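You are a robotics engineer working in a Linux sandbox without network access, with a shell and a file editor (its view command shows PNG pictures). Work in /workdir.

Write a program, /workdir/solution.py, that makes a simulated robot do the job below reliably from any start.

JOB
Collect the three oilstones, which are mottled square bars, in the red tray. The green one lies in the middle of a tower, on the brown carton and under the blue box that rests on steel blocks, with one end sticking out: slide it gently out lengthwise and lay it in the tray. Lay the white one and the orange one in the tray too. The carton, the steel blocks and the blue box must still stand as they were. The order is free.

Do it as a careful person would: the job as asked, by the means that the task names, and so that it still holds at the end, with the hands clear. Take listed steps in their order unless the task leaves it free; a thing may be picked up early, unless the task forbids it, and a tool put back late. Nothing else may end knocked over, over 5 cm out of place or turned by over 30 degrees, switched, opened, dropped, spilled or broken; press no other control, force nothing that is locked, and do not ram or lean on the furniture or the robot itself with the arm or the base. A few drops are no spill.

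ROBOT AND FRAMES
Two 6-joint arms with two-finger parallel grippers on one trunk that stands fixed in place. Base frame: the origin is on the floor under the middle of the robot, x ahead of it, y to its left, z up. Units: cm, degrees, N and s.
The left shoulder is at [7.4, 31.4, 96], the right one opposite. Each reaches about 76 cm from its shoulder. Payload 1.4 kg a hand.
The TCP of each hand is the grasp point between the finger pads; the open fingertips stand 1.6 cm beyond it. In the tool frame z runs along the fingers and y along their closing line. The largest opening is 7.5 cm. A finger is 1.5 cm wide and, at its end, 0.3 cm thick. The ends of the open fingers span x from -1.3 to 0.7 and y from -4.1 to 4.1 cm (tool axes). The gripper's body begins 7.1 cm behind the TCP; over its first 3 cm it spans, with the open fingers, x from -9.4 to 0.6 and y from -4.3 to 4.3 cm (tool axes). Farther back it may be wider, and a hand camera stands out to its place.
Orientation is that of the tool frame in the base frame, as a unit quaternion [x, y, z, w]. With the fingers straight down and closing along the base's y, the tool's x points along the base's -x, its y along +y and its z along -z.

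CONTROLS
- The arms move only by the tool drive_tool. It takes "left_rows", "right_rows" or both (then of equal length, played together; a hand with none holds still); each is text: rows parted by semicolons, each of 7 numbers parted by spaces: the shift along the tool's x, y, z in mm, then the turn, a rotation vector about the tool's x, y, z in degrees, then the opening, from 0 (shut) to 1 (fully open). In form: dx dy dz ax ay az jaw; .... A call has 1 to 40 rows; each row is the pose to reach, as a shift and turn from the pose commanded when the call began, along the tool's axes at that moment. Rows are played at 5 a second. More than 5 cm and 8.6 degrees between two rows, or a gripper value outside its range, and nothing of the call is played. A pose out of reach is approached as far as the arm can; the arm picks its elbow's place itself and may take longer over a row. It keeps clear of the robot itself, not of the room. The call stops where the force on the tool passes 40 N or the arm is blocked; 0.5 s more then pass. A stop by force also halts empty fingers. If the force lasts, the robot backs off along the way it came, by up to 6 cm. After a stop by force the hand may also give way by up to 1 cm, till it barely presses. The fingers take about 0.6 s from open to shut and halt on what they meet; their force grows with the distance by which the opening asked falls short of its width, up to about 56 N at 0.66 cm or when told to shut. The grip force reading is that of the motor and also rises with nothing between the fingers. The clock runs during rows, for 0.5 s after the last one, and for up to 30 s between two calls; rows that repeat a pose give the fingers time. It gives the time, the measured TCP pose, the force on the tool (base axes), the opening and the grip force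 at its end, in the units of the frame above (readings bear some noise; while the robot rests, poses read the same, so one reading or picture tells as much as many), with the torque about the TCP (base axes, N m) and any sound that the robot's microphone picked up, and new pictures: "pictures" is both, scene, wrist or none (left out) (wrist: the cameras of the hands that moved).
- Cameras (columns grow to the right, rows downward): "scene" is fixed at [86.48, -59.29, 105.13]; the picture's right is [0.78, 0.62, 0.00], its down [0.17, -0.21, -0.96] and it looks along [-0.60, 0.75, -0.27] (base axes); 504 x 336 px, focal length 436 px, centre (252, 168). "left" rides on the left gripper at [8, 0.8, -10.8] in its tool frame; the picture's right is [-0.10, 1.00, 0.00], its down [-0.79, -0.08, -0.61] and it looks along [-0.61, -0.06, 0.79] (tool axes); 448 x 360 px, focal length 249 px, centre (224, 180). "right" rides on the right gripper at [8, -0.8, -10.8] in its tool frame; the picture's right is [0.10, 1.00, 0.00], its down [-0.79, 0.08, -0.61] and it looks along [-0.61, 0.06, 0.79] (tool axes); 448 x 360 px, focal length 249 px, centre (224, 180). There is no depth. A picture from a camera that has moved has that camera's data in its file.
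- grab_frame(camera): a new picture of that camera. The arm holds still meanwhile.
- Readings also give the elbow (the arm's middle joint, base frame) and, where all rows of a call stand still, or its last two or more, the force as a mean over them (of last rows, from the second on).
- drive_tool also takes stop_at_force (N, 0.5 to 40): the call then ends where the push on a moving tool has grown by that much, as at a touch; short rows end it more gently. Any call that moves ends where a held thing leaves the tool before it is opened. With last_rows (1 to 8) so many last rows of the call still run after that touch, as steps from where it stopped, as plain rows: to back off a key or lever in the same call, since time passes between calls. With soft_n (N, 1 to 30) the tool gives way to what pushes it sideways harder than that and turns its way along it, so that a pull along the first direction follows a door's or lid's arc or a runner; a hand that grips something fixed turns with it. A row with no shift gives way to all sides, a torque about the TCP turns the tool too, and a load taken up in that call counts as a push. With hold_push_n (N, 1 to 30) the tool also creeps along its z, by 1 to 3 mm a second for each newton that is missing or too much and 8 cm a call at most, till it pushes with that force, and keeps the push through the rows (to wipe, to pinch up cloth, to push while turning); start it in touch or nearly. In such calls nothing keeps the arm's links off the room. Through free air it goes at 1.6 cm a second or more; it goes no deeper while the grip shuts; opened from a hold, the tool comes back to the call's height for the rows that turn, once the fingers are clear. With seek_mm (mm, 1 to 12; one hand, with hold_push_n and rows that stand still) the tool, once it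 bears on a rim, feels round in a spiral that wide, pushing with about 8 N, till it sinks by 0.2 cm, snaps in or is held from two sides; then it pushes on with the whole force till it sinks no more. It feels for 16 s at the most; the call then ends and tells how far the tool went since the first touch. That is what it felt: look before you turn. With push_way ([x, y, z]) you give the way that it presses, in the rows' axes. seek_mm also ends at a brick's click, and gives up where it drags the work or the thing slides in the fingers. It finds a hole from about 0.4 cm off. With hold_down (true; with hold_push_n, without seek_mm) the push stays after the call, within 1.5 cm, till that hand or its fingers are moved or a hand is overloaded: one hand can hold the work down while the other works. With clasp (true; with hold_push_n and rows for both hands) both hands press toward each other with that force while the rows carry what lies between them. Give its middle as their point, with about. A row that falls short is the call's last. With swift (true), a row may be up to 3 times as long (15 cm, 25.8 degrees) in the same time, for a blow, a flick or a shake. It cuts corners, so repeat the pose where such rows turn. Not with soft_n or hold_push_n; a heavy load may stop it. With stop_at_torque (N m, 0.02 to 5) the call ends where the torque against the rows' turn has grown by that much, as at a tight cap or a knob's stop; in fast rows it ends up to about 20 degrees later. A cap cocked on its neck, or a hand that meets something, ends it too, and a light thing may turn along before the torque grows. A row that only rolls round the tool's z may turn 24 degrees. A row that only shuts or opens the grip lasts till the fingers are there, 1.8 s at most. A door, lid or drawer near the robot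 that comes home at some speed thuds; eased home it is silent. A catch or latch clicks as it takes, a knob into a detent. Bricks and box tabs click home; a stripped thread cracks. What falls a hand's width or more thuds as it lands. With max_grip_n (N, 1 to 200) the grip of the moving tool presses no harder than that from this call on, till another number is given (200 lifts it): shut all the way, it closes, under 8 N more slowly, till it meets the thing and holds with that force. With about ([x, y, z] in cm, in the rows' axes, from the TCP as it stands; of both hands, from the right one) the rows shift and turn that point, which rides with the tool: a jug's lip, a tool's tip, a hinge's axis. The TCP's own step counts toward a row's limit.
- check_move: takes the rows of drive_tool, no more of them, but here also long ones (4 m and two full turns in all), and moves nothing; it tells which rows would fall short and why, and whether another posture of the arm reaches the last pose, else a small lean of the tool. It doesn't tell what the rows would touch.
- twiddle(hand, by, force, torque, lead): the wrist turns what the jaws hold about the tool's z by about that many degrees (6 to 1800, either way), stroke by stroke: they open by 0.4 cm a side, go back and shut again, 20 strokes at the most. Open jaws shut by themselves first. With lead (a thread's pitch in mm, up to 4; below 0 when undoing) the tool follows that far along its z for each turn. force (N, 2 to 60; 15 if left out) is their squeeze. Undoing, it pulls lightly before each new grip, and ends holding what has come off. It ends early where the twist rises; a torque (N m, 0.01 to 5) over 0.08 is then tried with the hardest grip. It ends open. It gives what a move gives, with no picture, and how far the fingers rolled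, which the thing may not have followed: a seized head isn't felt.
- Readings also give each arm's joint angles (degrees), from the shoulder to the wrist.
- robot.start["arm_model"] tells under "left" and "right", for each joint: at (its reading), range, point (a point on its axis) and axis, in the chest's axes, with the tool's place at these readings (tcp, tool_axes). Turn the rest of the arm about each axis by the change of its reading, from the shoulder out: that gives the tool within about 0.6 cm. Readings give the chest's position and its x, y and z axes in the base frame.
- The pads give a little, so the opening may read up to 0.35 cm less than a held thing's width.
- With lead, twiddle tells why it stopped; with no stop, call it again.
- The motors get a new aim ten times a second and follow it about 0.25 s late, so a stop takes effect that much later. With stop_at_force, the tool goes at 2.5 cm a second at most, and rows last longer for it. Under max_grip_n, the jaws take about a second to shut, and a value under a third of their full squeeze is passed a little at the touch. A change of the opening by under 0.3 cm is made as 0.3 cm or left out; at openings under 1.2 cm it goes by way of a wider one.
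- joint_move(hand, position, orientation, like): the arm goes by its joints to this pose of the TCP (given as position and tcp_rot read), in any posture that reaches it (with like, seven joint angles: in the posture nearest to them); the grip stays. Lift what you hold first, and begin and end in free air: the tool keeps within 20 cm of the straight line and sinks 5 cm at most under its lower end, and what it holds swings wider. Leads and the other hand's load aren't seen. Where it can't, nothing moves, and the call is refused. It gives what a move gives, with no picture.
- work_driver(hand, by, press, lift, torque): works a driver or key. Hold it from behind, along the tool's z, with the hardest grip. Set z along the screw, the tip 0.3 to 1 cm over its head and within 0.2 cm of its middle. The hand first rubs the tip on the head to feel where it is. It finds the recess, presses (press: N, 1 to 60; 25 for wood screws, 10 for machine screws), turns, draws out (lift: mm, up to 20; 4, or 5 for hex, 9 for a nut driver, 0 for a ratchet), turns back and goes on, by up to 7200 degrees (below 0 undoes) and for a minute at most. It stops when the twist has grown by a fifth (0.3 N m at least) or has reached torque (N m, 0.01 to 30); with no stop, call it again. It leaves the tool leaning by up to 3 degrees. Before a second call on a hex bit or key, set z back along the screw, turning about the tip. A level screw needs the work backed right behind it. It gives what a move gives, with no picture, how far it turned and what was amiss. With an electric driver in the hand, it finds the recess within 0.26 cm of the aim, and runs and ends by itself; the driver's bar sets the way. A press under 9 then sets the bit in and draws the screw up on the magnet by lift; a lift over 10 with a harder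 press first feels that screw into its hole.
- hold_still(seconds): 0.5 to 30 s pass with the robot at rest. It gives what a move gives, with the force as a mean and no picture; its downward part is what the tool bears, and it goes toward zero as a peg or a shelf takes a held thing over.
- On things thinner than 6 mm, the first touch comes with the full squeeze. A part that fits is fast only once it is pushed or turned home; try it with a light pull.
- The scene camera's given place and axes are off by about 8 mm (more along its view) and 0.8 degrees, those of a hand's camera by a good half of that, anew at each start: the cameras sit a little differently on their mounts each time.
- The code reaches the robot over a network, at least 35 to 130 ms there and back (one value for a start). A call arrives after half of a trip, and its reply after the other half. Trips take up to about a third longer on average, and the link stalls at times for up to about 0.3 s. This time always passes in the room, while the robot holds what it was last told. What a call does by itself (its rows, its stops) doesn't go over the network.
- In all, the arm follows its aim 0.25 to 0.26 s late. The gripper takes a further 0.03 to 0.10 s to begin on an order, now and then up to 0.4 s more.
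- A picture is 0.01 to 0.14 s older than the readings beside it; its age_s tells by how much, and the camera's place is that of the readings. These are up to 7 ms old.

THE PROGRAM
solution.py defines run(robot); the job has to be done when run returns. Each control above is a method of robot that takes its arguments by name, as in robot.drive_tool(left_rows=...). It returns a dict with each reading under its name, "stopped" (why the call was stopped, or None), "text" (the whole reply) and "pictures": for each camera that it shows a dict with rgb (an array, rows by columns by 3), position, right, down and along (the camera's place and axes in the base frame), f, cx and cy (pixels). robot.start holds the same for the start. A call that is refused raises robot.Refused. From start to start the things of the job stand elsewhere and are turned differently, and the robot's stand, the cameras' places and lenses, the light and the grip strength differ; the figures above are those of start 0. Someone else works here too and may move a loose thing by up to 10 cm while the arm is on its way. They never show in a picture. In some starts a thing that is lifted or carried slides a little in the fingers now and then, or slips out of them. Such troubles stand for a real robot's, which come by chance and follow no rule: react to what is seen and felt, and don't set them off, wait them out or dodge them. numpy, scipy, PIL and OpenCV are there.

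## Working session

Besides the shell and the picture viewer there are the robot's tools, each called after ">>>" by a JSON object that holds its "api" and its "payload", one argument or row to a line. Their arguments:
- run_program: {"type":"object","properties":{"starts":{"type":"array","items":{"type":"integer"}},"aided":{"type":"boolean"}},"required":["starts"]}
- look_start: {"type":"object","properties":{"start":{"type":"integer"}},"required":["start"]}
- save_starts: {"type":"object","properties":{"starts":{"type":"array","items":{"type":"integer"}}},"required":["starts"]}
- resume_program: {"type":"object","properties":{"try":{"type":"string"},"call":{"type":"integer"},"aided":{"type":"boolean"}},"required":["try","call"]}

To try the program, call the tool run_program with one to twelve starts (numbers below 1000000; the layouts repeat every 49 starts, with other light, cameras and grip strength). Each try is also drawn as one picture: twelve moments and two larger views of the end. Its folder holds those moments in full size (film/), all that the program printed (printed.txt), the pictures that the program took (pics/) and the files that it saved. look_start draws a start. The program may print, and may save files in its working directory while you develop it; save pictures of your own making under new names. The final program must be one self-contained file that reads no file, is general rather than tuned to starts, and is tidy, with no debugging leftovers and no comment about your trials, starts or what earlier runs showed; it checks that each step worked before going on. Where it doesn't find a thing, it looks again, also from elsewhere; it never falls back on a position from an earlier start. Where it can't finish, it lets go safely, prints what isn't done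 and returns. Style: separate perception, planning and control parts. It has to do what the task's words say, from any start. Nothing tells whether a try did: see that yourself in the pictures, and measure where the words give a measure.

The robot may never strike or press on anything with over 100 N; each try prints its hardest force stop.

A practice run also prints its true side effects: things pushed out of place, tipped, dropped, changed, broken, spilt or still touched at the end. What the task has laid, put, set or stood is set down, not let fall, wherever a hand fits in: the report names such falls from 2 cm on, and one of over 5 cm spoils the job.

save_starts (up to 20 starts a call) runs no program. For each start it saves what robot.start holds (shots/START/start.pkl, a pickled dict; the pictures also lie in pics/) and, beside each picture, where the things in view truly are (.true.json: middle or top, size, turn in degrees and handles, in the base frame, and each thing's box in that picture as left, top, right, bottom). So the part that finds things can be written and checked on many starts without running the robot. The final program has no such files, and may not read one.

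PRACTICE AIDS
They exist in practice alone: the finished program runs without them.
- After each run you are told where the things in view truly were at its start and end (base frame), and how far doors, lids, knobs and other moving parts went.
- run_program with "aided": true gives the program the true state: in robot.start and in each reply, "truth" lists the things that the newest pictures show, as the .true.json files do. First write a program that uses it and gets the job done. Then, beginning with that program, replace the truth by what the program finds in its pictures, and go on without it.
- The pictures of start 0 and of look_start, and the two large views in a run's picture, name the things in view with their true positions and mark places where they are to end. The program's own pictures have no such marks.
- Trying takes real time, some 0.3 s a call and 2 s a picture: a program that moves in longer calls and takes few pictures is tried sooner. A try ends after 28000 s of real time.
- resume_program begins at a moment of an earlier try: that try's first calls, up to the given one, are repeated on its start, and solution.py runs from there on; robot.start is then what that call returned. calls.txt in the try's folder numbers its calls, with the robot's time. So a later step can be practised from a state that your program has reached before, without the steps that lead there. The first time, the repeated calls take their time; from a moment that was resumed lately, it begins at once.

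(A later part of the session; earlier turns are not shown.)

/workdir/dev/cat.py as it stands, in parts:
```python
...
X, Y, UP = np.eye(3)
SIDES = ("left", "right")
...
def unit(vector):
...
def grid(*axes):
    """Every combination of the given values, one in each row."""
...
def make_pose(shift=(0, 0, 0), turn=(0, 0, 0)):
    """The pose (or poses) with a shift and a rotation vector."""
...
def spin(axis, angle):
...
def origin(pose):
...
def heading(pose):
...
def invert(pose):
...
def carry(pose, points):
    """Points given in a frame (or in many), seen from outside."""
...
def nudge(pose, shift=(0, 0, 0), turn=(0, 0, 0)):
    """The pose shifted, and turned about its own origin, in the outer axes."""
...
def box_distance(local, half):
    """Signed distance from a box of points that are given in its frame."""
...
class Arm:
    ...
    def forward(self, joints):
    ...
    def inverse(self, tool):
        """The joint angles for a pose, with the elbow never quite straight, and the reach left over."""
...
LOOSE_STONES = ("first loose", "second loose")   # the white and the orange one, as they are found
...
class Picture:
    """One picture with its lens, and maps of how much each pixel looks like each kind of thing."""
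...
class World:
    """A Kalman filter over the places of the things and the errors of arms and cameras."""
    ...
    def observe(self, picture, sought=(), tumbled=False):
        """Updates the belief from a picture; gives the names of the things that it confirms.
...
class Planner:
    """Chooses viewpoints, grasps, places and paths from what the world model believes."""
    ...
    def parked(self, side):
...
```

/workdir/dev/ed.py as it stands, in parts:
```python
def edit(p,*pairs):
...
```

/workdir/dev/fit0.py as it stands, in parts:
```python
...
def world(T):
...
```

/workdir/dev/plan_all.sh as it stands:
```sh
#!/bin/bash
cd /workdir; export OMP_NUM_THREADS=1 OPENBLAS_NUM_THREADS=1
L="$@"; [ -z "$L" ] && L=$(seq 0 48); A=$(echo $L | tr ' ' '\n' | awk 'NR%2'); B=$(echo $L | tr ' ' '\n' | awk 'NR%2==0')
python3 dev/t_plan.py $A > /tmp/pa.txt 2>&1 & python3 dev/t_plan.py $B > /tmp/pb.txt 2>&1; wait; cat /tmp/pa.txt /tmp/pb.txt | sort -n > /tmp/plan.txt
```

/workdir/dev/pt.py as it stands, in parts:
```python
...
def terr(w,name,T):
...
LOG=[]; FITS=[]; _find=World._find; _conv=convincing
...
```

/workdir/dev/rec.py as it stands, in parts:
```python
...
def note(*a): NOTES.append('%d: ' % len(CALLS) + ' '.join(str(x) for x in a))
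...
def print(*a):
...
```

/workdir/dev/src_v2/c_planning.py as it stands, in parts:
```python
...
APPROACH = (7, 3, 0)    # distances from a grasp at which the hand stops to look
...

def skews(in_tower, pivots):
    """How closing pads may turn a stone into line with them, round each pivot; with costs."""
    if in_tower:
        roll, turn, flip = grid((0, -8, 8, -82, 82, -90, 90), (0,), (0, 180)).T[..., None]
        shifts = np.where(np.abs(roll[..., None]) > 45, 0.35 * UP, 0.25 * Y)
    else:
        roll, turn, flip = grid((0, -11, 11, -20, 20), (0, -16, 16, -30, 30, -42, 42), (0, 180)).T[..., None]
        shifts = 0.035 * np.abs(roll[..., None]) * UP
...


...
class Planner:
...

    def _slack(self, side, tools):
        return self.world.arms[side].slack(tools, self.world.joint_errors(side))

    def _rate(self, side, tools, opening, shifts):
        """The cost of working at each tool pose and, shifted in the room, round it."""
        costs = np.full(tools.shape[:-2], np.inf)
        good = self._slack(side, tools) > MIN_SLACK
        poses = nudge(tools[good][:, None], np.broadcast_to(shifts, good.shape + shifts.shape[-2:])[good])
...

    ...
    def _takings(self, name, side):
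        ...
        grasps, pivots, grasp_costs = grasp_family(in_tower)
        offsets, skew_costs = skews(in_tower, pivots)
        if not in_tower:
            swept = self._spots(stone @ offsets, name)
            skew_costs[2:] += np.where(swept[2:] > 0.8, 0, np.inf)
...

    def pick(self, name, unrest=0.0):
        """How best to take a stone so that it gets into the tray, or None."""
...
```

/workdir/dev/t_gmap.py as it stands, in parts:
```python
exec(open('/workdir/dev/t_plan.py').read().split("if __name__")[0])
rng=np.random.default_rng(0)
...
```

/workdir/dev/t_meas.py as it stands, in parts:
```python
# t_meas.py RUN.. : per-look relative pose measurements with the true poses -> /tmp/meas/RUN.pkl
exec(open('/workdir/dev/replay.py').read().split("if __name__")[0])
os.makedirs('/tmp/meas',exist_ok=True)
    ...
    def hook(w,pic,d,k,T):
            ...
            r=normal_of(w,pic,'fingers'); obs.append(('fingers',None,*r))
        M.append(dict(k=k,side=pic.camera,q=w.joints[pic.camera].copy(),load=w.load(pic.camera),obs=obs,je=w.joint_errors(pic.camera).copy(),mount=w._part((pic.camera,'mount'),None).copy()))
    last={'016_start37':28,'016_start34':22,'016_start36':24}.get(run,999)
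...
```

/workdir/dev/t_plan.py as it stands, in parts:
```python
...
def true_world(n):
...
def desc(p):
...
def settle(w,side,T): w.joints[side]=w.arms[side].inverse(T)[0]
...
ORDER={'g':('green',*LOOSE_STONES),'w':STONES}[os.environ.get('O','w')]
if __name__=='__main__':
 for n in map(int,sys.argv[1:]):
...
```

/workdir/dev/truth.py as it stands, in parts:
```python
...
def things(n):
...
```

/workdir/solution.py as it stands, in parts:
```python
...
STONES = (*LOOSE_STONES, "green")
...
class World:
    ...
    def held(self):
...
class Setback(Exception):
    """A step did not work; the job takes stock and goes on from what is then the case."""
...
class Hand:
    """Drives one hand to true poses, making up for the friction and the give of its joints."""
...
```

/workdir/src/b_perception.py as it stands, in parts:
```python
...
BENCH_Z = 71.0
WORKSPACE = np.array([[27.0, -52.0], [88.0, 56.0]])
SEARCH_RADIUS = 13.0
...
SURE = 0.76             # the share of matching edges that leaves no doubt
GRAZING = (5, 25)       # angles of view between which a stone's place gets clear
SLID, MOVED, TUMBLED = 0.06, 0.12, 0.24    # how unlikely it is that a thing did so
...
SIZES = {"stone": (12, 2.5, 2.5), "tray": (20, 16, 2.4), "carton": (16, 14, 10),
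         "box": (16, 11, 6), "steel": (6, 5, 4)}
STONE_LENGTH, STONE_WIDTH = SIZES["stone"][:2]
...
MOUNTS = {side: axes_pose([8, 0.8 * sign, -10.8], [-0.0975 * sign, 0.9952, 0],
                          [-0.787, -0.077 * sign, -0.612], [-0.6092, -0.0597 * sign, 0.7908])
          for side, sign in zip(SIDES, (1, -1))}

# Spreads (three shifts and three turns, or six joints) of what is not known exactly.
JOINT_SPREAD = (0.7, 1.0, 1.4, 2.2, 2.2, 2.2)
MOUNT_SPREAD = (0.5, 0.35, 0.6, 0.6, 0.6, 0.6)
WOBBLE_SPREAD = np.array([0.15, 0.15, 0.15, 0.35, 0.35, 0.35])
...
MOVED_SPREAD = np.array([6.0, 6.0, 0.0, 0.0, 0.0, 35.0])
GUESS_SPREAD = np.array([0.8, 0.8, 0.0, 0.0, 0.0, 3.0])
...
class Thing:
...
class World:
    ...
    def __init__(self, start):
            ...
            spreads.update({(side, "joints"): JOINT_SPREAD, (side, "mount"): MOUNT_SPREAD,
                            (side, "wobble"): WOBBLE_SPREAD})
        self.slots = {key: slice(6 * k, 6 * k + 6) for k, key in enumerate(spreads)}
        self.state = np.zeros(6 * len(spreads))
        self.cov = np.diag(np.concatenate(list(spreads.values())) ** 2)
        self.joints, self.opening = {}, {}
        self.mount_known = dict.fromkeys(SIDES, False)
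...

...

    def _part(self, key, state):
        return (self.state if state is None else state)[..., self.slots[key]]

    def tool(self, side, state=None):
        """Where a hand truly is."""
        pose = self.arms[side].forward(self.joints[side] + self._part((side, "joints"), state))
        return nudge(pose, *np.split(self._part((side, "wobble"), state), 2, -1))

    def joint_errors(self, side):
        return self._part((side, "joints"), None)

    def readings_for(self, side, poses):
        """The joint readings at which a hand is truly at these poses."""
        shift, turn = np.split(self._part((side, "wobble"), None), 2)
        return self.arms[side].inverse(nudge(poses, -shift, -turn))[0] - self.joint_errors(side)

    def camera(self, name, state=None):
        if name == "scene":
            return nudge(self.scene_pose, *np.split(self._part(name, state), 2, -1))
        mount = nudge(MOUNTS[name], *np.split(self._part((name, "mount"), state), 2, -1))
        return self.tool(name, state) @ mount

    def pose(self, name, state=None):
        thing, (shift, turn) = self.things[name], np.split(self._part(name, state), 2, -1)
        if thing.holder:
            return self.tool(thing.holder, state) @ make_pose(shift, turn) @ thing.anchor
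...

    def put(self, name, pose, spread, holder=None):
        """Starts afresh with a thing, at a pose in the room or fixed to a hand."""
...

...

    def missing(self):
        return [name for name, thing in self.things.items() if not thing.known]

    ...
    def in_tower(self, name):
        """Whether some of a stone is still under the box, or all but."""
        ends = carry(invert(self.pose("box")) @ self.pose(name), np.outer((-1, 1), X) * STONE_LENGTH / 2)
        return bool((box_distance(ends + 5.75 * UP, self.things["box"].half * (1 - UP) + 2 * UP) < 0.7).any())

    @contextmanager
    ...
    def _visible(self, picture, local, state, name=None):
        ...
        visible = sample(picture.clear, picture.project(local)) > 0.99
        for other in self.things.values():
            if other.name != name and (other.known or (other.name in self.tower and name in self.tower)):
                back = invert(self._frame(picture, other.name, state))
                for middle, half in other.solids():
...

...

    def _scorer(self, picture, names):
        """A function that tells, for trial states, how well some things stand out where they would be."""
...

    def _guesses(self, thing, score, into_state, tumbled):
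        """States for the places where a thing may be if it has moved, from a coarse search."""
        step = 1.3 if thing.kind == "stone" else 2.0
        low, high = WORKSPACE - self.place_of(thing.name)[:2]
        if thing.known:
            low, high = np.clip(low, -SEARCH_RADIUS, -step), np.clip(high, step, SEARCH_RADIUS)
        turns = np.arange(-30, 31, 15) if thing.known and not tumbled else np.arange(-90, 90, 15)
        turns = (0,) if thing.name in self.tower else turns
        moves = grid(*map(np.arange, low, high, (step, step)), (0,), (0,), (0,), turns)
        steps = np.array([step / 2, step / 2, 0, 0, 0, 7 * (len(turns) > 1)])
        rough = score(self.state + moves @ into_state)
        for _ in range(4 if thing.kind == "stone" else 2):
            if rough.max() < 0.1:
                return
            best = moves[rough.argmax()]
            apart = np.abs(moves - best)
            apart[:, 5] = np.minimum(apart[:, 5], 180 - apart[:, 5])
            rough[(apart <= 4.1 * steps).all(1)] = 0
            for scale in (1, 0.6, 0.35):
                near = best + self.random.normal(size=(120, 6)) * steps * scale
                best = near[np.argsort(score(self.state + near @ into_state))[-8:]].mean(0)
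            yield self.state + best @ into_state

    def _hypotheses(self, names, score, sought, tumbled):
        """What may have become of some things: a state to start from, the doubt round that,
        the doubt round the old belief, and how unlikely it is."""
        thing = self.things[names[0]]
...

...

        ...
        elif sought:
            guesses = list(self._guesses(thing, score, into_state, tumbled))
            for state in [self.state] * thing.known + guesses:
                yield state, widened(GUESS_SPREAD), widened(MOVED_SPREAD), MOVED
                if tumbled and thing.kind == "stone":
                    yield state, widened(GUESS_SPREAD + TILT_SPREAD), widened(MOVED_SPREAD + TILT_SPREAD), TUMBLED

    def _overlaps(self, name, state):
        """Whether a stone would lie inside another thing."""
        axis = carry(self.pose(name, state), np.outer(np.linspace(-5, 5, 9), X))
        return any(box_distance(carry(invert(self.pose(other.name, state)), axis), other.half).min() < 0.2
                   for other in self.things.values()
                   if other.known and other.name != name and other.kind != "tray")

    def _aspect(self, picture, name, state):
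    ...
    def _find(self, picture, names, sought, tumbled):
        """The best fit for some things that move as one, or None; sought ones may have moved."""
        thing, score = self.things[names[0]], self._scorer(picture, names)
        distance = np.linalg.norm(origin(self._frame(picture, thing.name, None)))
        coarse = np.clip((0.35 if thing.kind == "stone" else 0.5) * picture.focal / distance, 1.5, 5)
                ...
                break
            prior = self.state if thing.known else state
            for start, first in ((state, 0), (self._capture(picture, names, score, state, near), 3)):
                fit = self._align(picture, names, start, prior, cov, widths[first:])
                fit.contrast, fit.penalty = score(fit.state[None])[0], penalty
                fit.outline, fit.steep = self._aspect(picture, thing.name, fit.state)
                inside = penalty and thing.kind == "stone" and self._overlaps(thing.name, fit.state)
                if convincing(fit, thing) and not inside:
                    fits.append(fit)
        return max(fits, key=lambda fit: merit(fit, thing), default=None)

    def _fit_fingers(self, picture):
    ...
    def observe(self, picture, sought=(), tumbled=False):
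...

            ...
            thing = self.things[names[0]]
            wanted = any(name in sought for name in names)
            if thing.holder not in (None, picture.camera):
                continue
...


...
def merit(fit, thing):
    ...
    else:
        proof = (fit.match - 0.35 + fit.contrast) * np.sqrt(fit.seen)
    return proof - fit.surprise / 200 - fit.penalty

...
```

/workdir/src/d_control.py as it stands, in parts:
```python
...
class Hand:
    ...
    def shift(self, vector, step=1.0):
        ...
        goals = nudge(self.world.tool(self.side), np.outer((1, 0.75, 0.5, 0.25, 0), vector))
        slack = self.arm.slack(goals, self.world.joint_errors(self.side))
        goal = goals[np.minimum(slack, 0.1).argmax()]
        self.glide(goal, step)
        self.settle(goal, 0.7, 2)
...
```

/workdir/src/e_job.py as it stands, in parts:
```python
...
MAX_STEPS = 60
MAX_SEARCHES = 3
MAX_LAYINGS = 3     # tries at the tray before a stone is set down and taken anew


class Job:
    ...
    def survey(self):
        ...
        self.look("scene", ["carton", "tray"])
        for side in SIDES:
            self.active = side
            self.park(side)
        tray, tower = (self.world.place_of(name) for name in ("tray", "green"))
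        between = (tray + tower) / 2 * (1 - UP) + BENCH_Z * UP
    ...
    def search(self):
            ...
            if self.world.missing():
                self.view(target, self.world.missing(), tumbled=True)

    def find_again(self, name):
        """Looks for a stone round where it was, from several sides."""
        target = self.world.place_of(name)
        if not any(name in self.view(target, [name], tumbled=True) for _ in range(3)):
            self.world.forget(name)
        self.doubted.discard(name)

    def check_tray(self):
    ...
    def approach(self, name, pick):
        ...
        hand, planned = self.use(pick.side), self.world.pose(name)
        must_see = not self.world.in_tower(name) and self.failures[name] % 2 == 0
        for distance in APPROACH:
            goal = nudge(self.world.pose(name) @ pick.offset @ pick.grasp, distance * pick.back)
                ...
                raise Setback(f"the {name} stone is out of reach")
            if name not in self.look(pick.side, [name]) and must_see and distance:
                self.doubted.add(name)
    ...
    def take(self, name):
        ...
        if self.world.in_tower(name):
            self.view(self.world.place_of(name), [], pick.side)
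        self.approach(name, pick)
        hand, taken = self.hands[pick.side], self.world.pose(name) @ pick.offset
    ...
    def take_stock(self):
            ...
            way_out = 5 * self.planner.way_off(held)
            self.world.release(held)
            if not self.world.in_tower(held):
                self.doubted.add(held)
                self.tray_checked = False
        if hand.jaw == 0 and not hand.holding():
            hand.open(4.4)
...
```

```bash
cd /workdir && cat > /tmp/e3.py <<'EOF'
import sys; sys.path.insert(0,'/workdir/dev')
from ed import edit
edit('/workdir/src/b_perception.py',
('''# Spreads (three shifts''','''# How a fallen stone may come to rest: the slope of its length, and its height above the bench.
RESTS = ((0, 0), (0, 2.4), (0, 10), (12, 0), (50, 0), (62, 0), (74, 0), (90, 0))

# By how much a hand's length and a shoulder's tilt usually differ from the arm's model.
USUAL_BUILD = (0.1, 0.0, -0.5, 0.0, -0.5, 0.0)

# Spreads (three shifts'''),
('''MOUNT_SPREAD =''','''BUILD_SPREAD = (0.2, 0.12, 0.3, 0.3, 0.35, 0.0)
MOUNT_SPREAD ='''),
('''                            (side, "wobble"): WOBBLE_SPREAD})
''','''                            (side, "build"): BUILD_SPREAD, (side, "wobble"): WOBBLE_SPREAD})
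'''),
('''        self.cov = np.diag(np.concatenate(list(spreads.values())) ** 2)
''','''        for side in SIDES:
            self.state[self.slots[side, "build"]] = USUAL_BUILD
        self.cov = np.diag(np.concatenate(list(spreads.values())) ** 2)
'''),
('''    def _part(self, key, state):
        return (self.state if state is None else state)[..., self.slots[key]]

    def tool(self, side, state=None):
        """Where a hand truly is."""
        pose = self.arms[side].forward(self.joints[side] + self._part((side, "joints"), state))
        return nudge(pose, *np.split(self._part((side, "wobble"), state), 2, -1))

    def joint_errors(self, side):
        return self._part((side, "joints"), None)

    def readings_for(self, side, poses):
        """The joint readings at which a hand is truly at these poses."""
        shift, turn = np.split(self._part((side, "wobble"), None), 2)
        return self.arms[side].inverse(nudge(poses, -shift, -turn))[0] - self.joint_errors(side)

    def camera(self, name, state=None):
        if name == "scene":
            return nudge(self.scene_pose, *np.split(self._part(name, state), 2, -1))
        mount = nudge(MOUNTS[name], *np.split(self._part((name, "mount"), state), 2, -1))
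        return self.tool(name, state) @ mount

    def pose(self, name, state=None):
        thing, (shift, turn) = self.things[name], np.split(self._part(name, state), 2, -1)
''','''    def _part(self, key, state=None):
        return (self.state if state is None else state)[..., self.slots[key]]

    def _change(self, key, state=None):
        """A part of the state as a shift and a turn."""
        return np.split(self._part(key, state), 2, -1)

    def _build(self, side, state=None):
        """What an arm's model lacks at its shoulder and at its hand, as two poses."""
        (length, tilt), base = self._change((side, "build"), state), self.arms[side].base
        return make_pose(base, tilt) @ make_pose(-base), make_pose(length)

    def tool(self, side, state=None):
        """Where a hand truly is."""
        shoulder, hand = self._build(side, state)
        pose = self.arms[side].forward(self.joints[side] + self._part((side, "joints"), state))
        return nudge(shoulder @ pose @ hand, *self._change((side, "wobble"), state))

    def _as_modelled(self, side, poses):
        shoulder, hand = self._build(side)
        return invert(shoulder) @ poses @ invert(hand)

    def readings_for(self, side, poses):
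        """The joint readings at which a hand is truly at these poses."""
        shift, turn = self._change((side, "wobble"))
        poses = self._as_modelled(side, nudge(poses, -shift, -turn))
        return self.arms[side].inverse(poses)[0] - self._part((side, "joints"))

    def slack(self, side, poses):
        """How far true poses of a hand lie inside its reach."""
        return self.arms[side].slack(self._as_modelled(side, poses), self._part((side, "joints")))

    def camera(self, name, state=None):
        if name == "scene":
            return nudge(self.scene_pose, *self._change(name, state))
        return self.tool(name, state) @ nudge(MOUNTS[name], *self._change((name, "mount"), state))

    def pose(self, name, state=None):
        thing, (shift, turn) = self.things[name], self._change(name, state)
'''),
('''    def put(self, name, pose, spread, holder=None):''','''    def _moves_to(self, name, poses):
        """The changes of a loose thing's part of the state that would give it these poses."""
        anchor = self.things[name].anchor
        turned = poses @ invert(anchor)
        upward = turned[:, :3, 2]
        tilt = unit(np.cross(UP, upward)) * np.degrees(np.arccos(np.clip(upward[:, 2:], -1, 1)))
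        turn = tilt + np.outer(heading(make_pose(turn=-tilt) @ turned), UP)
        return np.c_[origin(poses) - origin(anchor), turn] - self._part(name)

    def put(self, name, pose, spread, holder=None):'''),
('''    def missing(self):''','''    def ends(self, name):
        return carry(self.pose(name), np.outer((-1, 1), X) * STONE_LENGTH / 2)

    def slope(self, name):
        return np.degrees(np.arcsin(min(abs(self.pose(name)[2, 0]), 1)))

    def missing(self):'''),
('''        ends = carry(invert(self.pose("box")) @ self.pose(name), np.outer((-1, 1), X) * STONE_LENGTH / 2)
        return bool((box_distance(ends + 5.75 * UP, self.things["box"].half * (1 - UP) + 2 * UP) < 0.7).any())
''','''        gap_height = SIZES["steel"][2]
        half = self.things["box"].half
        ends = carry(invert(self.pose("box")), self.ends(name)) + (half[2] + gap_height / 2) * UP
        under = box_distance(ends, np.r_[half[:2], gap_height / 2]) < 0.7
        return bool(under.any()) and self.slope(name) < STEEP
'''),
('''GRAZING = (5, 25) ''','''STEEP = 30              # the slope from which on a stone stands rather than lies
GRAZING = (5, 25) '''),
('''    def _scorer(self, picture, names):''','''    def _scorer(self, picture, names, tumbled):'''),
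('''            for other in self.things.values():
                if other.known and other is not first and other.kind != "tray" and not first.holder:
''','''            raised = tumbled or self.place_of(first.name)[2] > BENCH_Z + 2 * STONE_WIDTH
            backdrops = ("tray", "carton") if raised else ("tray",)
            for other in self.things.values():
                if other.known and other is not first and other.kind not in backdrops and not first.holder:
'''),
('''    def _guesses(self, thing, score, into_state, tumbled):
        """States for the places where a thing may be if it has moved, from a coarse search."""
        step = 1.3 if thing.kind == "stone" else 2.0
        low, high = WORKSPACE - self.place_of(thing.name)[:2]
        if thing.known:
            low, high = np.clip(low, -SEARCH_RADIUS, -step), np.clip(high, step, SEARCH_RADIUS)
        turns = np.arange(-30, 31, 15) if thing.known and not tumbled else np.arange(-90, 90, 15)
        turns = (0,) if thing.name in self.tower else turns
        moves = grid(*map(np.arange, low, high, (step, step)), (0,), (0,), (0,), turns)
        steps = np.array([step / 2, step / 2, 0, 0, 0, 7 * (len(turns) > 1)])
        rough = score(self.state + moves @ into_state)
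        for _ in range(4 if thing.kind == "stone" else 2):
            if rough.max() < 0.1:
                return
            best = moves[rough.argmax()]
            apart = np.abs(moves - best)
            apart[:, 5] = np.minimum(apart[:, 5], 180 - apart[:, 5])
            rough[(apart <= 4.1 * steps).all(1)] = 0
            for scale in (1, 0.6, 0.35):
                near = best + self.random.normal(size=(120, 6)) * steps * scale
                best = near[np.argsort(score(self.state + near @ into_state))[-8:]].mean(0)
            yield self.state + best @ into_state
''','''    def _slides(self, thing, step):
        """The moves over the bench that a coarse search for a thing tries."""
        low, high = WORKSPACE - self.place_of(thing.name)[:2]
        if thing.known:
            low, high = np.clip(low, -SEARCH_RADIUS, -step), np.clip(high, step, SEARCH_RADIUS)
        turns = np.arange(-30, 31, 15) if thing.known else np.arange(-90, 90, 15)
        turns = (0,) if thing.name in self.tower else turns
        return grid(*map(np.arange, low, high, (step, step)), (0,), (0,), (0,), turns)

    def _falls(self, name, step, slope, height):
        """The moves by which a stone comes to rest near its place, on its own or propped up."""
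        x, y, _ = self.place_of(name)
        near = np.arange(-SEARCH_RADIUS, SEARCH_RADIUS, step)
        x, y, turn = grid(x + near, y + near, np.arange(0, 360 if slope % 90 else 180, 15)).T
        rise = np.abs(spin(Y, slope)[2, :3]) @ self.things[name].half
        places = np.c_[x, y, np.full_like(x, self.bench_height() + height + rise)]
        poses = nudge(spin(UP, turn) @ spin(Y, -slope), places)
        room = self._axis_room(name, poses)
        propped = room < STONE_WIDTH / 2 + step / 2 if slope % 90 or height else True
        return self._moves_to(name, poses[propped & (room > STONE_WIDTH / 2 - step / 2)])

    def _guesses(self, score, into_state, moves, steps, count):
        """The states, a few at the most, that these moves lead to and that stand out best."""
        rough = score(self.state + moves @ into_state) if len(moves) else np.zeros(1)
        for _ in range(count):
            if rough.max() < 0.1:
                return
            best = moves[rough.argmax()]
            apart = np.abs((moves - best + 90) % 180 - 90)
            rough[(apart <= 4.1 * steps)[:, [0, 1, 5]].all(1)] = 0
            for scale in (1, 0.6, 0.35):
                near = best + self.random.normal(size=(120, 6)) * steps * scale
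                best = near[np.argsort(score(self.state + near @ into_state))[-8:]].mean(0)
            yield self.state + best @ into_state
'''),
('''        """What may have become of some things: a state to start from, the doubt round that,
        the doubt round the old belief, and how unlikely it is."""''','''        """What may have become of some things: a state to start from, how far round it to
        search, how far from it they may be, and how unlikely it is."""'''),
('''            guesses = list(self._guesses(thing, score, into_state, tumbled))
            for state in [self.state] * thing.known + guesses:
                yield state, widened(GUESS_SPREAD), widened(MOVED_SPREAD), MOVED
                if tumbled and thing.kind == "stone":
                    yield state, widened(GUESS_SPREAD + TILT_SPREAD), widened(MOVED_SPREAD + TILT_SPREAD), TUMBLED

    def _overlaps(self, name, state):
        """Whether a stone would lie inside another thing."""
        axis = carry(self.pose(name, state), np.outer(np.linspace(-5, 5, 9), X))
        return any(box_distance(carry(invert(self.pose(other.name, state)), axis), other.half).min() < 0.2
                   for other in self.things.values()
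                   if other.known and other.name != name and other.kind != "tray")
''','''            step, count = (1.3, 4) if thing.kind == "stone" else (2.0, 2)
            steps = free * [step / 2, step / 2, 0, 0, 0, 7]
            near, far = widened(GUESS_SPREAD), widened(MOVED_SPREAD)
            if thing.known:
                yield self.state, near, far, MOVED
            for state in self._guesses(score, into_state, self._slides(thing, step), steps, count):
                yield state, near, far, MOVED
            if tumbled and thing.known and thing.kind == "stone":
                tilted = widened(GUESS_SPREAD + TILT_SPREAD), widened(MOVED_SPREAD + TILT_SPREAD)
                for slope, height in RESTS:
                    moves = self._falls(thing.name, step, slope, height)
                    for state in self._guesses(score, into_state, moves, steps, 2):
                        yield (state, *tilted, TUMBLED) if slope or height else (state, near, far, MOVED)

    def _axis_room(self, name, poses):
        """How far a stone's axis, at each of these poses, is from the other things."""
        axis = carry(poses, np.outer(np.linspace(-0.45, 0.45, 9), X) * STONE_LENGTH)
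        room = np.full(axis.shape[:-1], np.inf)
        for other in self.things.values():
            if other.known and other.name != name:
                local = carry(invert(self.pose(other.name)), axis)
                for middle, half in other.solids():
                    room = np.minimum(room, box_distance(local - middle, half))
        return room.min(-1)
'''),
('''self._scorer(picture, names)
''','''self._scorer(picture, names, tumbled)
'''),
('''            prior = self.state if thing.known else state
            for start, first in ((state, 0), (self._capture(picture, names, score, state, near), 3)):
                fit = self._align(picture, names, start, prior, cov, widths[first:])
''','''            for start, first in ((state, 0), (self._capture(picture, names, score, state, near), 3)):
                fit = self._align(picture, names, start, state, cov, widths[first:])
'''),
('''                inside = penalty and thing.kind == "stone" and self._overlaps(thing.name, fit.state)
                if convincing(fit, thing) and not inside:
                    fits.append(fit)
        return max(fits, key=lambda fit: merit(fit, thing), default=None)
''','''                if convincing(fit, thing) and not (penalty and self._inside_another(thing, fit.state)):
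                    fits.append(fit)
        return max(fits, key=lambda fit: merit(fit, thing), default=None)

    def _inside_another(self, thing, state):
        return thing.kind == "stone" and self._axis_room(thing.name, self.pose(thing.name, state)) < 0.2
'''),
('''            wanted = any(name in sought for name in names)
''','''            wanted = thing.name in sought
'''),
('''        proof = (fit.match - 0.35 + fit.contrast) * np.sqrt(fit.seen)
''','''        proof = (2 * (fit.match - 0.3) + (0 if thing.known else fit.contrast)) * np.sqrt(fit.seen)
'''))
s=open('/workdir/src/c_planning.py').read()
s=s.replace('''    def _slack(self, side, tools):
        return self.world.arms[side].slack(tools, self.world.joint_errors(side))

''','').replace('self._slack(','self.world.slack(')
open('/workdir/src/c_planning.py','w').write(s)
edit('/workdir/src/c_planning.py',
('''def skews(in_tower, pivots):
    """How closing pads may turn a stone into line with them, round each pivot; with costs."""
    if in_tower:
        roll, turn, flip = grid((0, -8, 8, -82, 82, -90, 90), (0,), (0, 180)).T[..., None]
        shifts = np.where(np.abs(roll[..., None]) > 45, 0.35 * UP, 0.25 * Y)
    else:
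''','''def skews(in_tower, standing, pivots):
    """How closing pads may turn a stone into line with them, round each pivot; with costs."""
    if in_tower:
        roll, turn, flip = grid((0, -8, 8, -82, 82, -90, 90), (0,), (0, 180)).T[..., None]
        shifts = np.where(np.abs(roll[..., None]) > 45, 0.35 * UP, 0.25 * Y)
    elif standing:
        roll, turn, flip = grid(np.arange(0, 360, 18), (0,), (0, 180)).T[..., None]
        shifts = np.zeros(3)
    else:
'''),
('''        offsets, skew_costs = skews(in_tower, pivots)
        if not in_tower:
''','''        standing = self.world.slope(name) > STEEP
        offsets, skew_costs = skews(in_tower, standing, pivots)
        if not in_tower and not standing:
'''))
edit('/workdir/src/d_control.py',
('''        slack = self.arm.slack(goals, self.world.joint_errors(self.side))
        goal = goals[np.minimum(slack, 0.1).argmax()]
''','''        goal = goals[np.minimum(self.world.slack(self.side, goals), 0.1).argmax()]
'''))
edit('/workdir/src/e_job.py',
('''        """Looks for a stone round where it was, from several sides."""
        target = self.world.place_of(name)
        if not any(name in self.view(target, [name], tumbled=True) for _ in range(3)):
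            self.world.forget(name)
        self.doubted.discard(name)
''','''        """Looks for a stone round where it was, from side after side, till two views agree."""
        sought = [name, "carton"] if self.world.in_tower(name) else [name]
        self.doubted.discard(name)
        found = None
        for _ in range(MAX_VIEWS):
            if name in self.view(self.world.place_of(name), sought, tumbled=True):
                ends = self.world.ends(name)
                if found is not None and np.linalg.norm(found[:, None] - ends, axis=2).min(1).max() < 1:
                    return
                found = ends
        if found is None and not self.world.in_tower(name):
            self.world.forget(name)
'''),
('MAX_SEARCHES = 3\n','MAX_SEARCHES = 3\nMAX_VIEWS = 6       # of a stone that has to be found again\n'),
('''self.view(target, self.world.missing(), tumbled=True)''','''self.view(target, self.world.missing())'''),
('''        must_see = not self.world.in_tower(name) and self.failures[name] % 2 == 0
''','''        must_see = APPROACH[:1 if self.world.in_tower(name) else 2] if self.failures[name] % 2 == 0 else ()
'''),
('''and must_see and distance:''','''and distance in must_see:'''),
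('''            self.view(self.world.place_of(name), [], pick.side)
''','''            self.view(self.world.place_of(name), ["carton"], pick.side)
'''),
('''            self.world.release(held)
            if not self.world.in_tower(held):
                self.doubted.add(held)
                self.tray_checked = False
''','''            self.world.release(held)
            self.doubted.add(held)
            self.tray_checked = False
'''))
EOF
python3 /tmp/e3.py && sed -i "s/je=w.joint_errors(pic.camera).copy()/je=w._part((pic.camera,'joints')).copy()/" dev/t_meas.py && grep -ln "joint_errors\|_slack\|_overlaps\|_scorer" dev/*.py; cat dev/t_scene.py | cut -c1-250; export OMP_NUM_THREADS=1 OPENBLAS_NUM_THREADS=1; (timeout 550 python3 dev/replay.py -v 016_start36:44 | tail -18 | cut -c1-250) & (timeout 550 python3 dev/replay.py -v 016_start37:29 016_start34:23| grep -E "^(2[1-3]|2[7-9]) " | cut -c1-200 > /tmp/b.txt); wait; cat /tmp/b.txt
```

```text
dev/cat.py
dev/hyp.py
dev/t_green.py
dev/t_seq.py
exec(open('/workdir/dev/pt.py').read())
ims=[]
for n in range(int(sys.argv[1]),int(sys.argv[2])):
    s=start(n); w=World(s); t0=time.time(); LOG.clear()
    pic=Picture('scene',s['pictures']['scene']); f=w.observe(pic,sought=['carton','tray','white','orange'])
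    T=truth_things(n); e={k:terr(w,k,T) for k in ('box','tray','white','orange') if w.things[k].known}; dup=len(e)==4 and np.linalg.norm(origin(w.pose('white'))-origin(w.pose('orange')))<8
    bad=dup or len(e)<4 or any(np.hypot(*v[:2])>6 or abs(v[3])>15 for v in e.values())
    if bad or len(sys.argv)>3: print(n,'BAD' if bad else '   ','%.1fs'%(time.time()-t0),' '.join('%s %.1f/%.0f'%(k[0],np.hypot(*v[:2]),v[3]) for k,v in e.items()),'|',' '.join(LOG))
    if bad: ims.append(draw(w,pic,s['pictures']['scene']['rgb'],str(n)))
if ims: mont(ims[:9],3,'/workdir/dev/v.png')
28 r c d0.1/0.4 e(-0.1 0.1 -0.2 1); t d0.2/0.4 e(0.0 -0.4 -0.2 1); f d0.2/0.4 e(-0.0 -0.4 0.1 0); s d0.2/0.4 e(0.1 -0.4 -0.0 0); g d5.1/141.2 e(-0.1 -0.0 -0.1 3) | c 0.63/0.23/0.7/1 t 0.75/0.63/0.4/1 f 0.85/0.42/0.6/0 s 0.91/0.24/1.0/0 g++ 0.77/0.57/
29 r t d0.1/0.1 e(0.0 -0.4 -0.2 1); f d0.1/0.1 e(-0.0 -0.4 0.1 0); s d0.1/0.1 e(0.1 -0.4 -0.0 0) | t 0.80/0.83/0.9/1 f 0.86/0.70/1.0/0 s 0.81/0.68/1.0/0
30 r c d0.2/0.1 e(-0.1 0.2 -0.2 1); g d0.1/2.2 e(0.0 -0.0 -0.3 4) | c 0.62/0.15/0.6/1 g 0.80/0.34/0.7/3
31 r c d0.1/0.2 e(-0.1 0.1 -0.2 1) | c 0.56/0.24/0.3/3 !g+ 0.71/0.27/0.3/0
32 r c d0.2/0.3 e(-0.0 0.1 -0.2 1); g d2.7/23.3 e(0.1 0.0 -0.3 -78) | c 0.64/0.17/0.7/2 g+ 0.70/0.33/0.7/0
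33 r c d0.1/0.3 e(-0.0 0.0 -0.2 1); t d0.2/0.3 e(0.0 -0.4 -0.2 1); f d0.2/0.3 e(-0.0 -0.4 0.1 0); s d0.2/0.3 e(0.0 -0.4 0.0 0); g d0.2/1.1 e(0.0 -0.1 -0.3 -20) | c 0.61/0.16/0.7/2 t 0.78/0.75/0.7/0 f 0.87/0.43/0.6/0 s 0.90/0.14/0.8/0 g 0.88/0.28/0.5/
34 r c d0.3/0.2 e(-0.1 0.1 -0.2 1); g d0.3/0.1 e(0.1 -0.1 -0.3 26) | c 0.55/0.14/0.5/3 g 0.75/0.30/0.8/3
35 r c d0.3/0.2 e(-0.2 -0.0 -0.2 0); g d0.3/0.3 e(-0.1 -0.3 -0.3 34) | c 0.58/0.16/0.5/4 g 0.75/0.36/0.8/1
36 r c d0.0/0.4 e(-0.2 -0.1 -0.2 0); g d0.1/0.4 e(-0.2 -0.3 -0.3 3) | c 0.72/0.45/0.6/1 g 0.75/0.41/1.0/0
37 r c d0.1/0.3 e(-0.2 -0.1 -0.2 0); t d0.2/0.3 e(0.0 -0.4 -0.2 1); f d0.2/0.3 e(-0.0 -0.4 0.0 0); s d0.2/0.3 e(0.1 -0.4 0.0 0); g d0.1/0.4 e(-0.1 -0.3 -0.3 6) | c 0.70/0.34/0.7/1 t 0.76/0.74/0.6/0 f 0.83/0.42/0.6/1 s 0.80/0.56/1.0/0 g 0.84/0.65/1.0/
38 r c d0.2/0.3 e(-0.2 -0.1 -0.2 0); t d0.2/0.3 e(0.0 -0.4 -0.2 1); s d0.2/0.3 e(0.0 -0.4 0.0 0); g d0.2/0.4 e(-0.1 -0.3 -0.3 9) | c 0.71/0.49/0.8/1 t 0.71/0.79/0.4/1 s 0.90/0.67/0.8/0 g 0.80/0.26/1.0/0
39 r c d0.2/0.3 e(-0.2 -0.1 -0.2 0); t d0.1/0.3 e(0.0 -0.4 -0.2 1); g d0.1/0.3 e(-0.1 -0.3 -0.3 7) | c 0.73/0.53/1.0/2 t 0.56/0.00/0.2/1 g 0.81/0.28/1.0/0
40 r c d0.1/0.2 e(-0.2 -0.1 -0.2 0); t d0.1/0.2 e(0.0 -0.4 -0.2 1); g d0.1/0.2 e(-0.2 -0.3 -0.3 12) | c 0.70/0.36/0.7/1 t 0.83/0.75/0.4/0 g 0.80/0.52/1.0/0
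41 r c d0.3/0.3 e(-0.2 -0.1 -0.2 0); g d0.3/0.4 e(-0.2 -0.3 -0.3 14) | c 0.63/0.35/1.0/1 g 0.73/0.41/1.0/0
42 r c d0.1/0.2 e(-0.2 -0.1 -0.2 0); t d0.1/0.2 e(0.0 -0.4 -0.2 1); f d0.1/0.2 e(-0.1 -0.4 0.0 0); s d0.1/0.2 e(0.0 -0.4 0.0 0); g d0.1/0.2 e(-0.2 -0.3 -0.3 18) | c 0.69/0.44/1.0/3 t 0.58/0.78/0.4/3 f 0.86/0.61/0.5/0 s 0.86/0.63/0.7/0 g 0.85/0.44/1.0
43 r c d0.1/0.2 e(-0.2 -0.1 -0.2 0); t d0.1/0.2 e(0.0 -0.4 -0.2 1); s d0.1/0.2 e(0.0 -0.4 0.0 0); g d0.1/0.2 e(-0.2 -0.3 -0.3 13) | c 0.70/0.42/0.7/1 t 0.71/0.00/0.3/1 s 0.94/0.58/0.4/1 g 0.77/0.24/0.8/0
44 r c d0.1/0.3 e(-0.2 -0.1 -0.2 0); t d0.1/0.3 e(0.0 -0.4 -0.2 1); f d0.1/0.3 e(-0.1 -0.4 0.0 0); s d0.1/0.3 e(-0.0 -0.4 0.0 0); g d0.1/0.2 e(-0.2 -0.3 -0.3 16) | c 0.72/0.47/0.7/2 t 0.62/0.73/0.3/1 f 0.83/0.51/0.4/1 s 0.78/0.57/0.6/1 g 0.78/0.52/1.
016_start36 62s B36/44 n118 su1.2 MISS g31 (other 0) JUMP s14:2.9/1 s15:5.3/1 g28:5.1/141 g32:2.7/23 ERR g32 g33 g34 g35 g37 g38 g39 g40 g41 g42 g43 g44
21 r t d0.1/0.1 e(1.5 -0.1 0.1 0); s d0.2/0.3 e(1.3 -0.5 0.2 0) | t 0.63/0.00/0.2/2 s+ 0.71/0.41/1.0/0
22 r s d0.1/0.3 e(1.3 -0.4 0.2 0) | s 0.76/0.40/1.0/2
23 r t d0.1/0.2 e(1.5 -0.0 0.1 0); f d0.1/0.2 e(1.4 0.1 0.3 1); s* d0.1/0.9 e(1.3 -0.4 0.2 1) | t 0.63/0.27/0.3/1 f 0.93/0.32/0.6/0 s 0.64/0.33/0.5/1
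27 r c d0.7/0.8 e(0.9 0.4 0.1 1) | c 0.69/0.52/0.8/8
28 r c d0.2/0.8 e(0.9 0.3 0.1 1); f d0.5/0.8 e(1.2 -0.1 0.3 0) | c 0.66/0.00/0.3/4 f 0.65/0.00/0.2/1
29 r c d0.3/0.1 e(0.9 0.3 0.1 1) | c 0.58/0.00/0.5/5
21 r c d0.2/0.2 e(0.4 -0.2 0.1 -0) | c 0.55/0.46/0.8/1
22 r c d0.1/0.4 e(0.4 -0.2 0.1 -0) | c 0.44/0.18/0.6/1
23 r c d0.2/0.3 e(0.3 -0.3 0.1 -1) | c 0.49/0.16/0.6/4
```

```bash
cd /workdir && export OMP_NUM_THREADS=1 OPENBLAS_NUM_THREADS=1
cat > dev/t_scene.py <<'EOF'
exec(open('/workdir/dev/pt.py').read())
for n in range(int(sys.argv[1]),int(sys.argv[2])):
    s=start(n); w=World(s); t0=time.time(); LOG.clear()
    pic=Picture('scene',s['pictures']['scene']); f=w.observe(pic,sought=['carton','tray'])
    T=truth_things(n); e={k:terr(w,k,T) for k in ('box','tray') if w.things[k].known}
    bad=len(e)<2 or any(np.hypot(*v[:2])>5 or abs(v[3])>10 for v in e.values())
    if bad or len(sys.argv)>3: print(n,'BAD' if bad else '   ','%.1fs'%(time.time()-t0),' '.join('%s %.1f/%.0f'%(k[0],np.hypot(*v[:2]),v[3]) for k,v in e.items()),'|',' '.join(LOG))
EOF
python3 dev/t_scene.py 0 30 & python3 dev/t_scene.py 30 60; wait
cat > dev/t_lean.py <<'EOF'
exec(open('/workdir/dev/t_plan.py').read().split("if __name__")[0])
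for n in map(int,sys.argv[1:]):
    out=[]
    for slope,dy,h in ((65,-11.3,94),(55,-12.7,90),(90,-9.6,100),(90,-12,70)):
        w=true_world(n); P=Planner(w); c=w.place_of('carton'); t=w.pose('tray')
        for k,x in zip(LOOSE_STONES,(-5,5)): w.put(k,t@make_pose([0,x,.55]),np.zeros(6))
        rise=6*np.sin(np.radians(slope))+1.25*np.cos(np.radians(slope))
        w.put('green',nudge(spin(UP,h)@spin(Y,-slope),[c[0]+.3,c[1]+dy,71+rise]),np.zeros(6))
        for sd in SIDES: settle(w,sd,P.parked(sd))
        p=P.pick('green'); out.append('NONE' if p is None else '%s %.0f'%(desc(p),P.cost))
    print(n,np.round(c[:2]),' | '.join(out),flush=True)
EOF
python3 dev/t_lean.py $(seq 0 4 48) > /tmp/a.txt & python3 dev/t_lean.py $(seq 2 4 48) > /tmp/b.txt; wait; cat /tmp/a.txt /tmp/b.txt | sort -n
```

```text
0 [57. 44.] L s0.0 t12 r-18 8 | L s0.0 t12 r-18 8 | L s5.2 t39 r-18 13 | L s2.0 t24 6
2 [49. 30.] R s0.0 t-0 5 | R s0.0 t-0 5 | R s-4.0 t-14 9 | L s0.0 t44 7
4 [57. 29.] R s0.0 t-14 r36 o6 14 | R s0.0 t-0 r18 13 | R s-5.2 t-10 r18 o6 14 | R s-5.2 t-18 7
6 [57. 39.] L s0.0 t33 r-18 9 | L s0.0 t24 r-18 9 | L s5.2 t39 r-36 o4 17 | L s0.0 t39 7
8 [67. 25.] L s-2.0 t33 r-54 50 | L s0.0 t24 r-54 49 | L s-5.2 t-10 r72 o6 48 | R s-5.2 t-10 r18 18
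10 [64. 35.] L s2.0 t-14 r36 46 | L s0.0 t-0 r36 45 | L s-5.2 t-10 r72 o6 48 | L s0.0 t-26 r18 o6 43
12 [57. 17.] R s0.0 t-0 7 | R s-2.0 t12 6 | R s-5.2 t-10 10 | R s-4.0 t-26 6
14 [64. 30.] L s0.0 t33 r-36 14 | L s2.0 t24 r-36 13 | L s-5.2 t-10 r72 o6 20 | L s4.0 t24 r-18 o6 11
16 [57. 36.] L s0.0 t33 r-18 9 | L s0.0 t24 r-18 9 | L s5.2 t39 r-36 o4 17 | L s0.0 t44 7
18 [52. 39.] L s0.0 t39 8 | L s0.0 t33 7 | L s5.2 t39 r-18 12 | L s4.0 t33 6
20 [54. 30.] L s0.0 t33 r-18 10 | L s0.0 t33 r-18 10 | L s5.2 t39 r-36 o4 17 | L s3.0 t49 9
22 [71. 25.] NONE | L s0.0 t24 r-54 50 | L s-5.2 t-10 r72 o6 48 | L s-4.0 t-26 r72 o4 46
24 [57. 41.] L s0.0 t24 r-18 9 | L s2.0 t12 r-18 8 | L s5.2 t39 r-18 15 | L s4.0 t33 6
26 [76. 30.] NONE | NONE | L s-5.2 t-10 r72 o6 26 | L s-5.2 t-10 r72 o4 23
28 [71. 35.] NONE | L s-2.0 t-0 r36 o6 18 | L s-5.2 t-10 r72 o6 18 | L s0.0 t-26 r36 o6 15
30 [72. 25.] NONE | NONE | L s-5.2 t-10 r72 o6 27 | L s-4.0 t-26 r72 o4 24
32 [55. 25.] R s0.0 t-14 r18 12 | L s4.0 t33 r-18 o6 12 | R s-5.2 t-18 r18 o6 13 | R s-4.0 t-26 7
34 [61. 25.] R s2.0 t-14 r36 23 | R s-2.0 t12 r18 20 | R s-5.2 t-10 r72 o6 24 | R s-4.0 t-14 17
36 [52. 17.] R s0.0 t-14 6 | R s-2.0 t-0 5 | R s-5.2 t-18 8 | R s-4.0 t-26 6
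38 [48. 30.] R s0.0 t-0 8 | R s-2.0 t12 6 | L s0.0 t44 r-18 o4 16 | L s0.0 t44 7
40 [52. 31.] R s0.0 t-0 r18 8 | R s0.0 t12 6 | L s5.2 t44 r-36 o4 17 | L s3.0 t49 8
42 [47. 22.] R s0.0 t-0 5 | R s2.0 t-0 5 | R s0.0 t-26 15 | R s0.0 t33 r36 12
44 [65. 35.] L s2.0 t39 r-36 o6 17 | L s4.0 t33 r-36 o6 18 | L s-5.2 t-10 r72 o6 20 | L s0.0 t44 r-18 o6 14
46 [47. 35.] L s0.0 t33 7 | L s0.0 t24 6 | L s5.2 t44 r-18 o6 13 | L s2.0 t39 7
48 [59. 30.] L s-2.0 t39 r-36 13 | L s4.0 t33 r-18 o6 12 | L s5.2 t44 r-36 o4 19 | L s2.0 t33 r-18 o6 10
```

```bash
cd /workdir && dev/plan_all.sh; grep -c " ok " /tmp/plan.txt; grep -E "BAD|!R" /tmp/plan.txt | cut -c1-220
```

```text
49
```

```bash
cd /workdir && cat > dev/drop.py <<'EOF'


# ---- dev fault injection: lets stones fall at chosen moments, to practise the recovery
DROPPED = set()
def _drop(hand, tag):
    DROPPED.add(tag); note('DROP', tag)
    for jaw in (0.62, 0.62, 0):
        hand.world.read(hand.robot.drive_tool(**{hand.side + '_rows': '0 0 0 0 0 0 %s; 0 0 0 0 0 0 %s' % (jaw, jaw)}))
    raise Setback('injected drop ' + tag)
_follow = Hand.follow; _slide = Planner.slide; SL = {}
def slide(s, name):
    SL.setdefault('y', s.world.place_of(name)[1]); return _slide(s, name)
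Planner.slide = slide
def follow(s, path):
    w = s.world; held = w.held(); seed = int(abs(s.robot.start['left_position'][1]) * 100)
    if held == STONES[1] and 'carry' not in DROPPED and len(path) > 3 and np.linalg.norm((origin(path[-1]) - origin(path[0]))[:2]) > 5:
        _follow(s, path[:max(2, round(len(path) * (1, 0.85, 0.7)[seed % 3]))]); _drop(s, 'carry')
    _follow(s, path)
    if held == 'green' and 'slide' not in DROPPED and 'y' in SL and SL['y'] - w.place_of(held)[1] > (2.5, 5.5, 5.5, 7.2, 9)[seed % 5]:
        _drop(s, 'slide')
Hand.follow = follow
EOF
cat src/*.py dev/rec.py dev/drop.py > solution.py && python3 -c "import solution"
```

```text
(no output)
```

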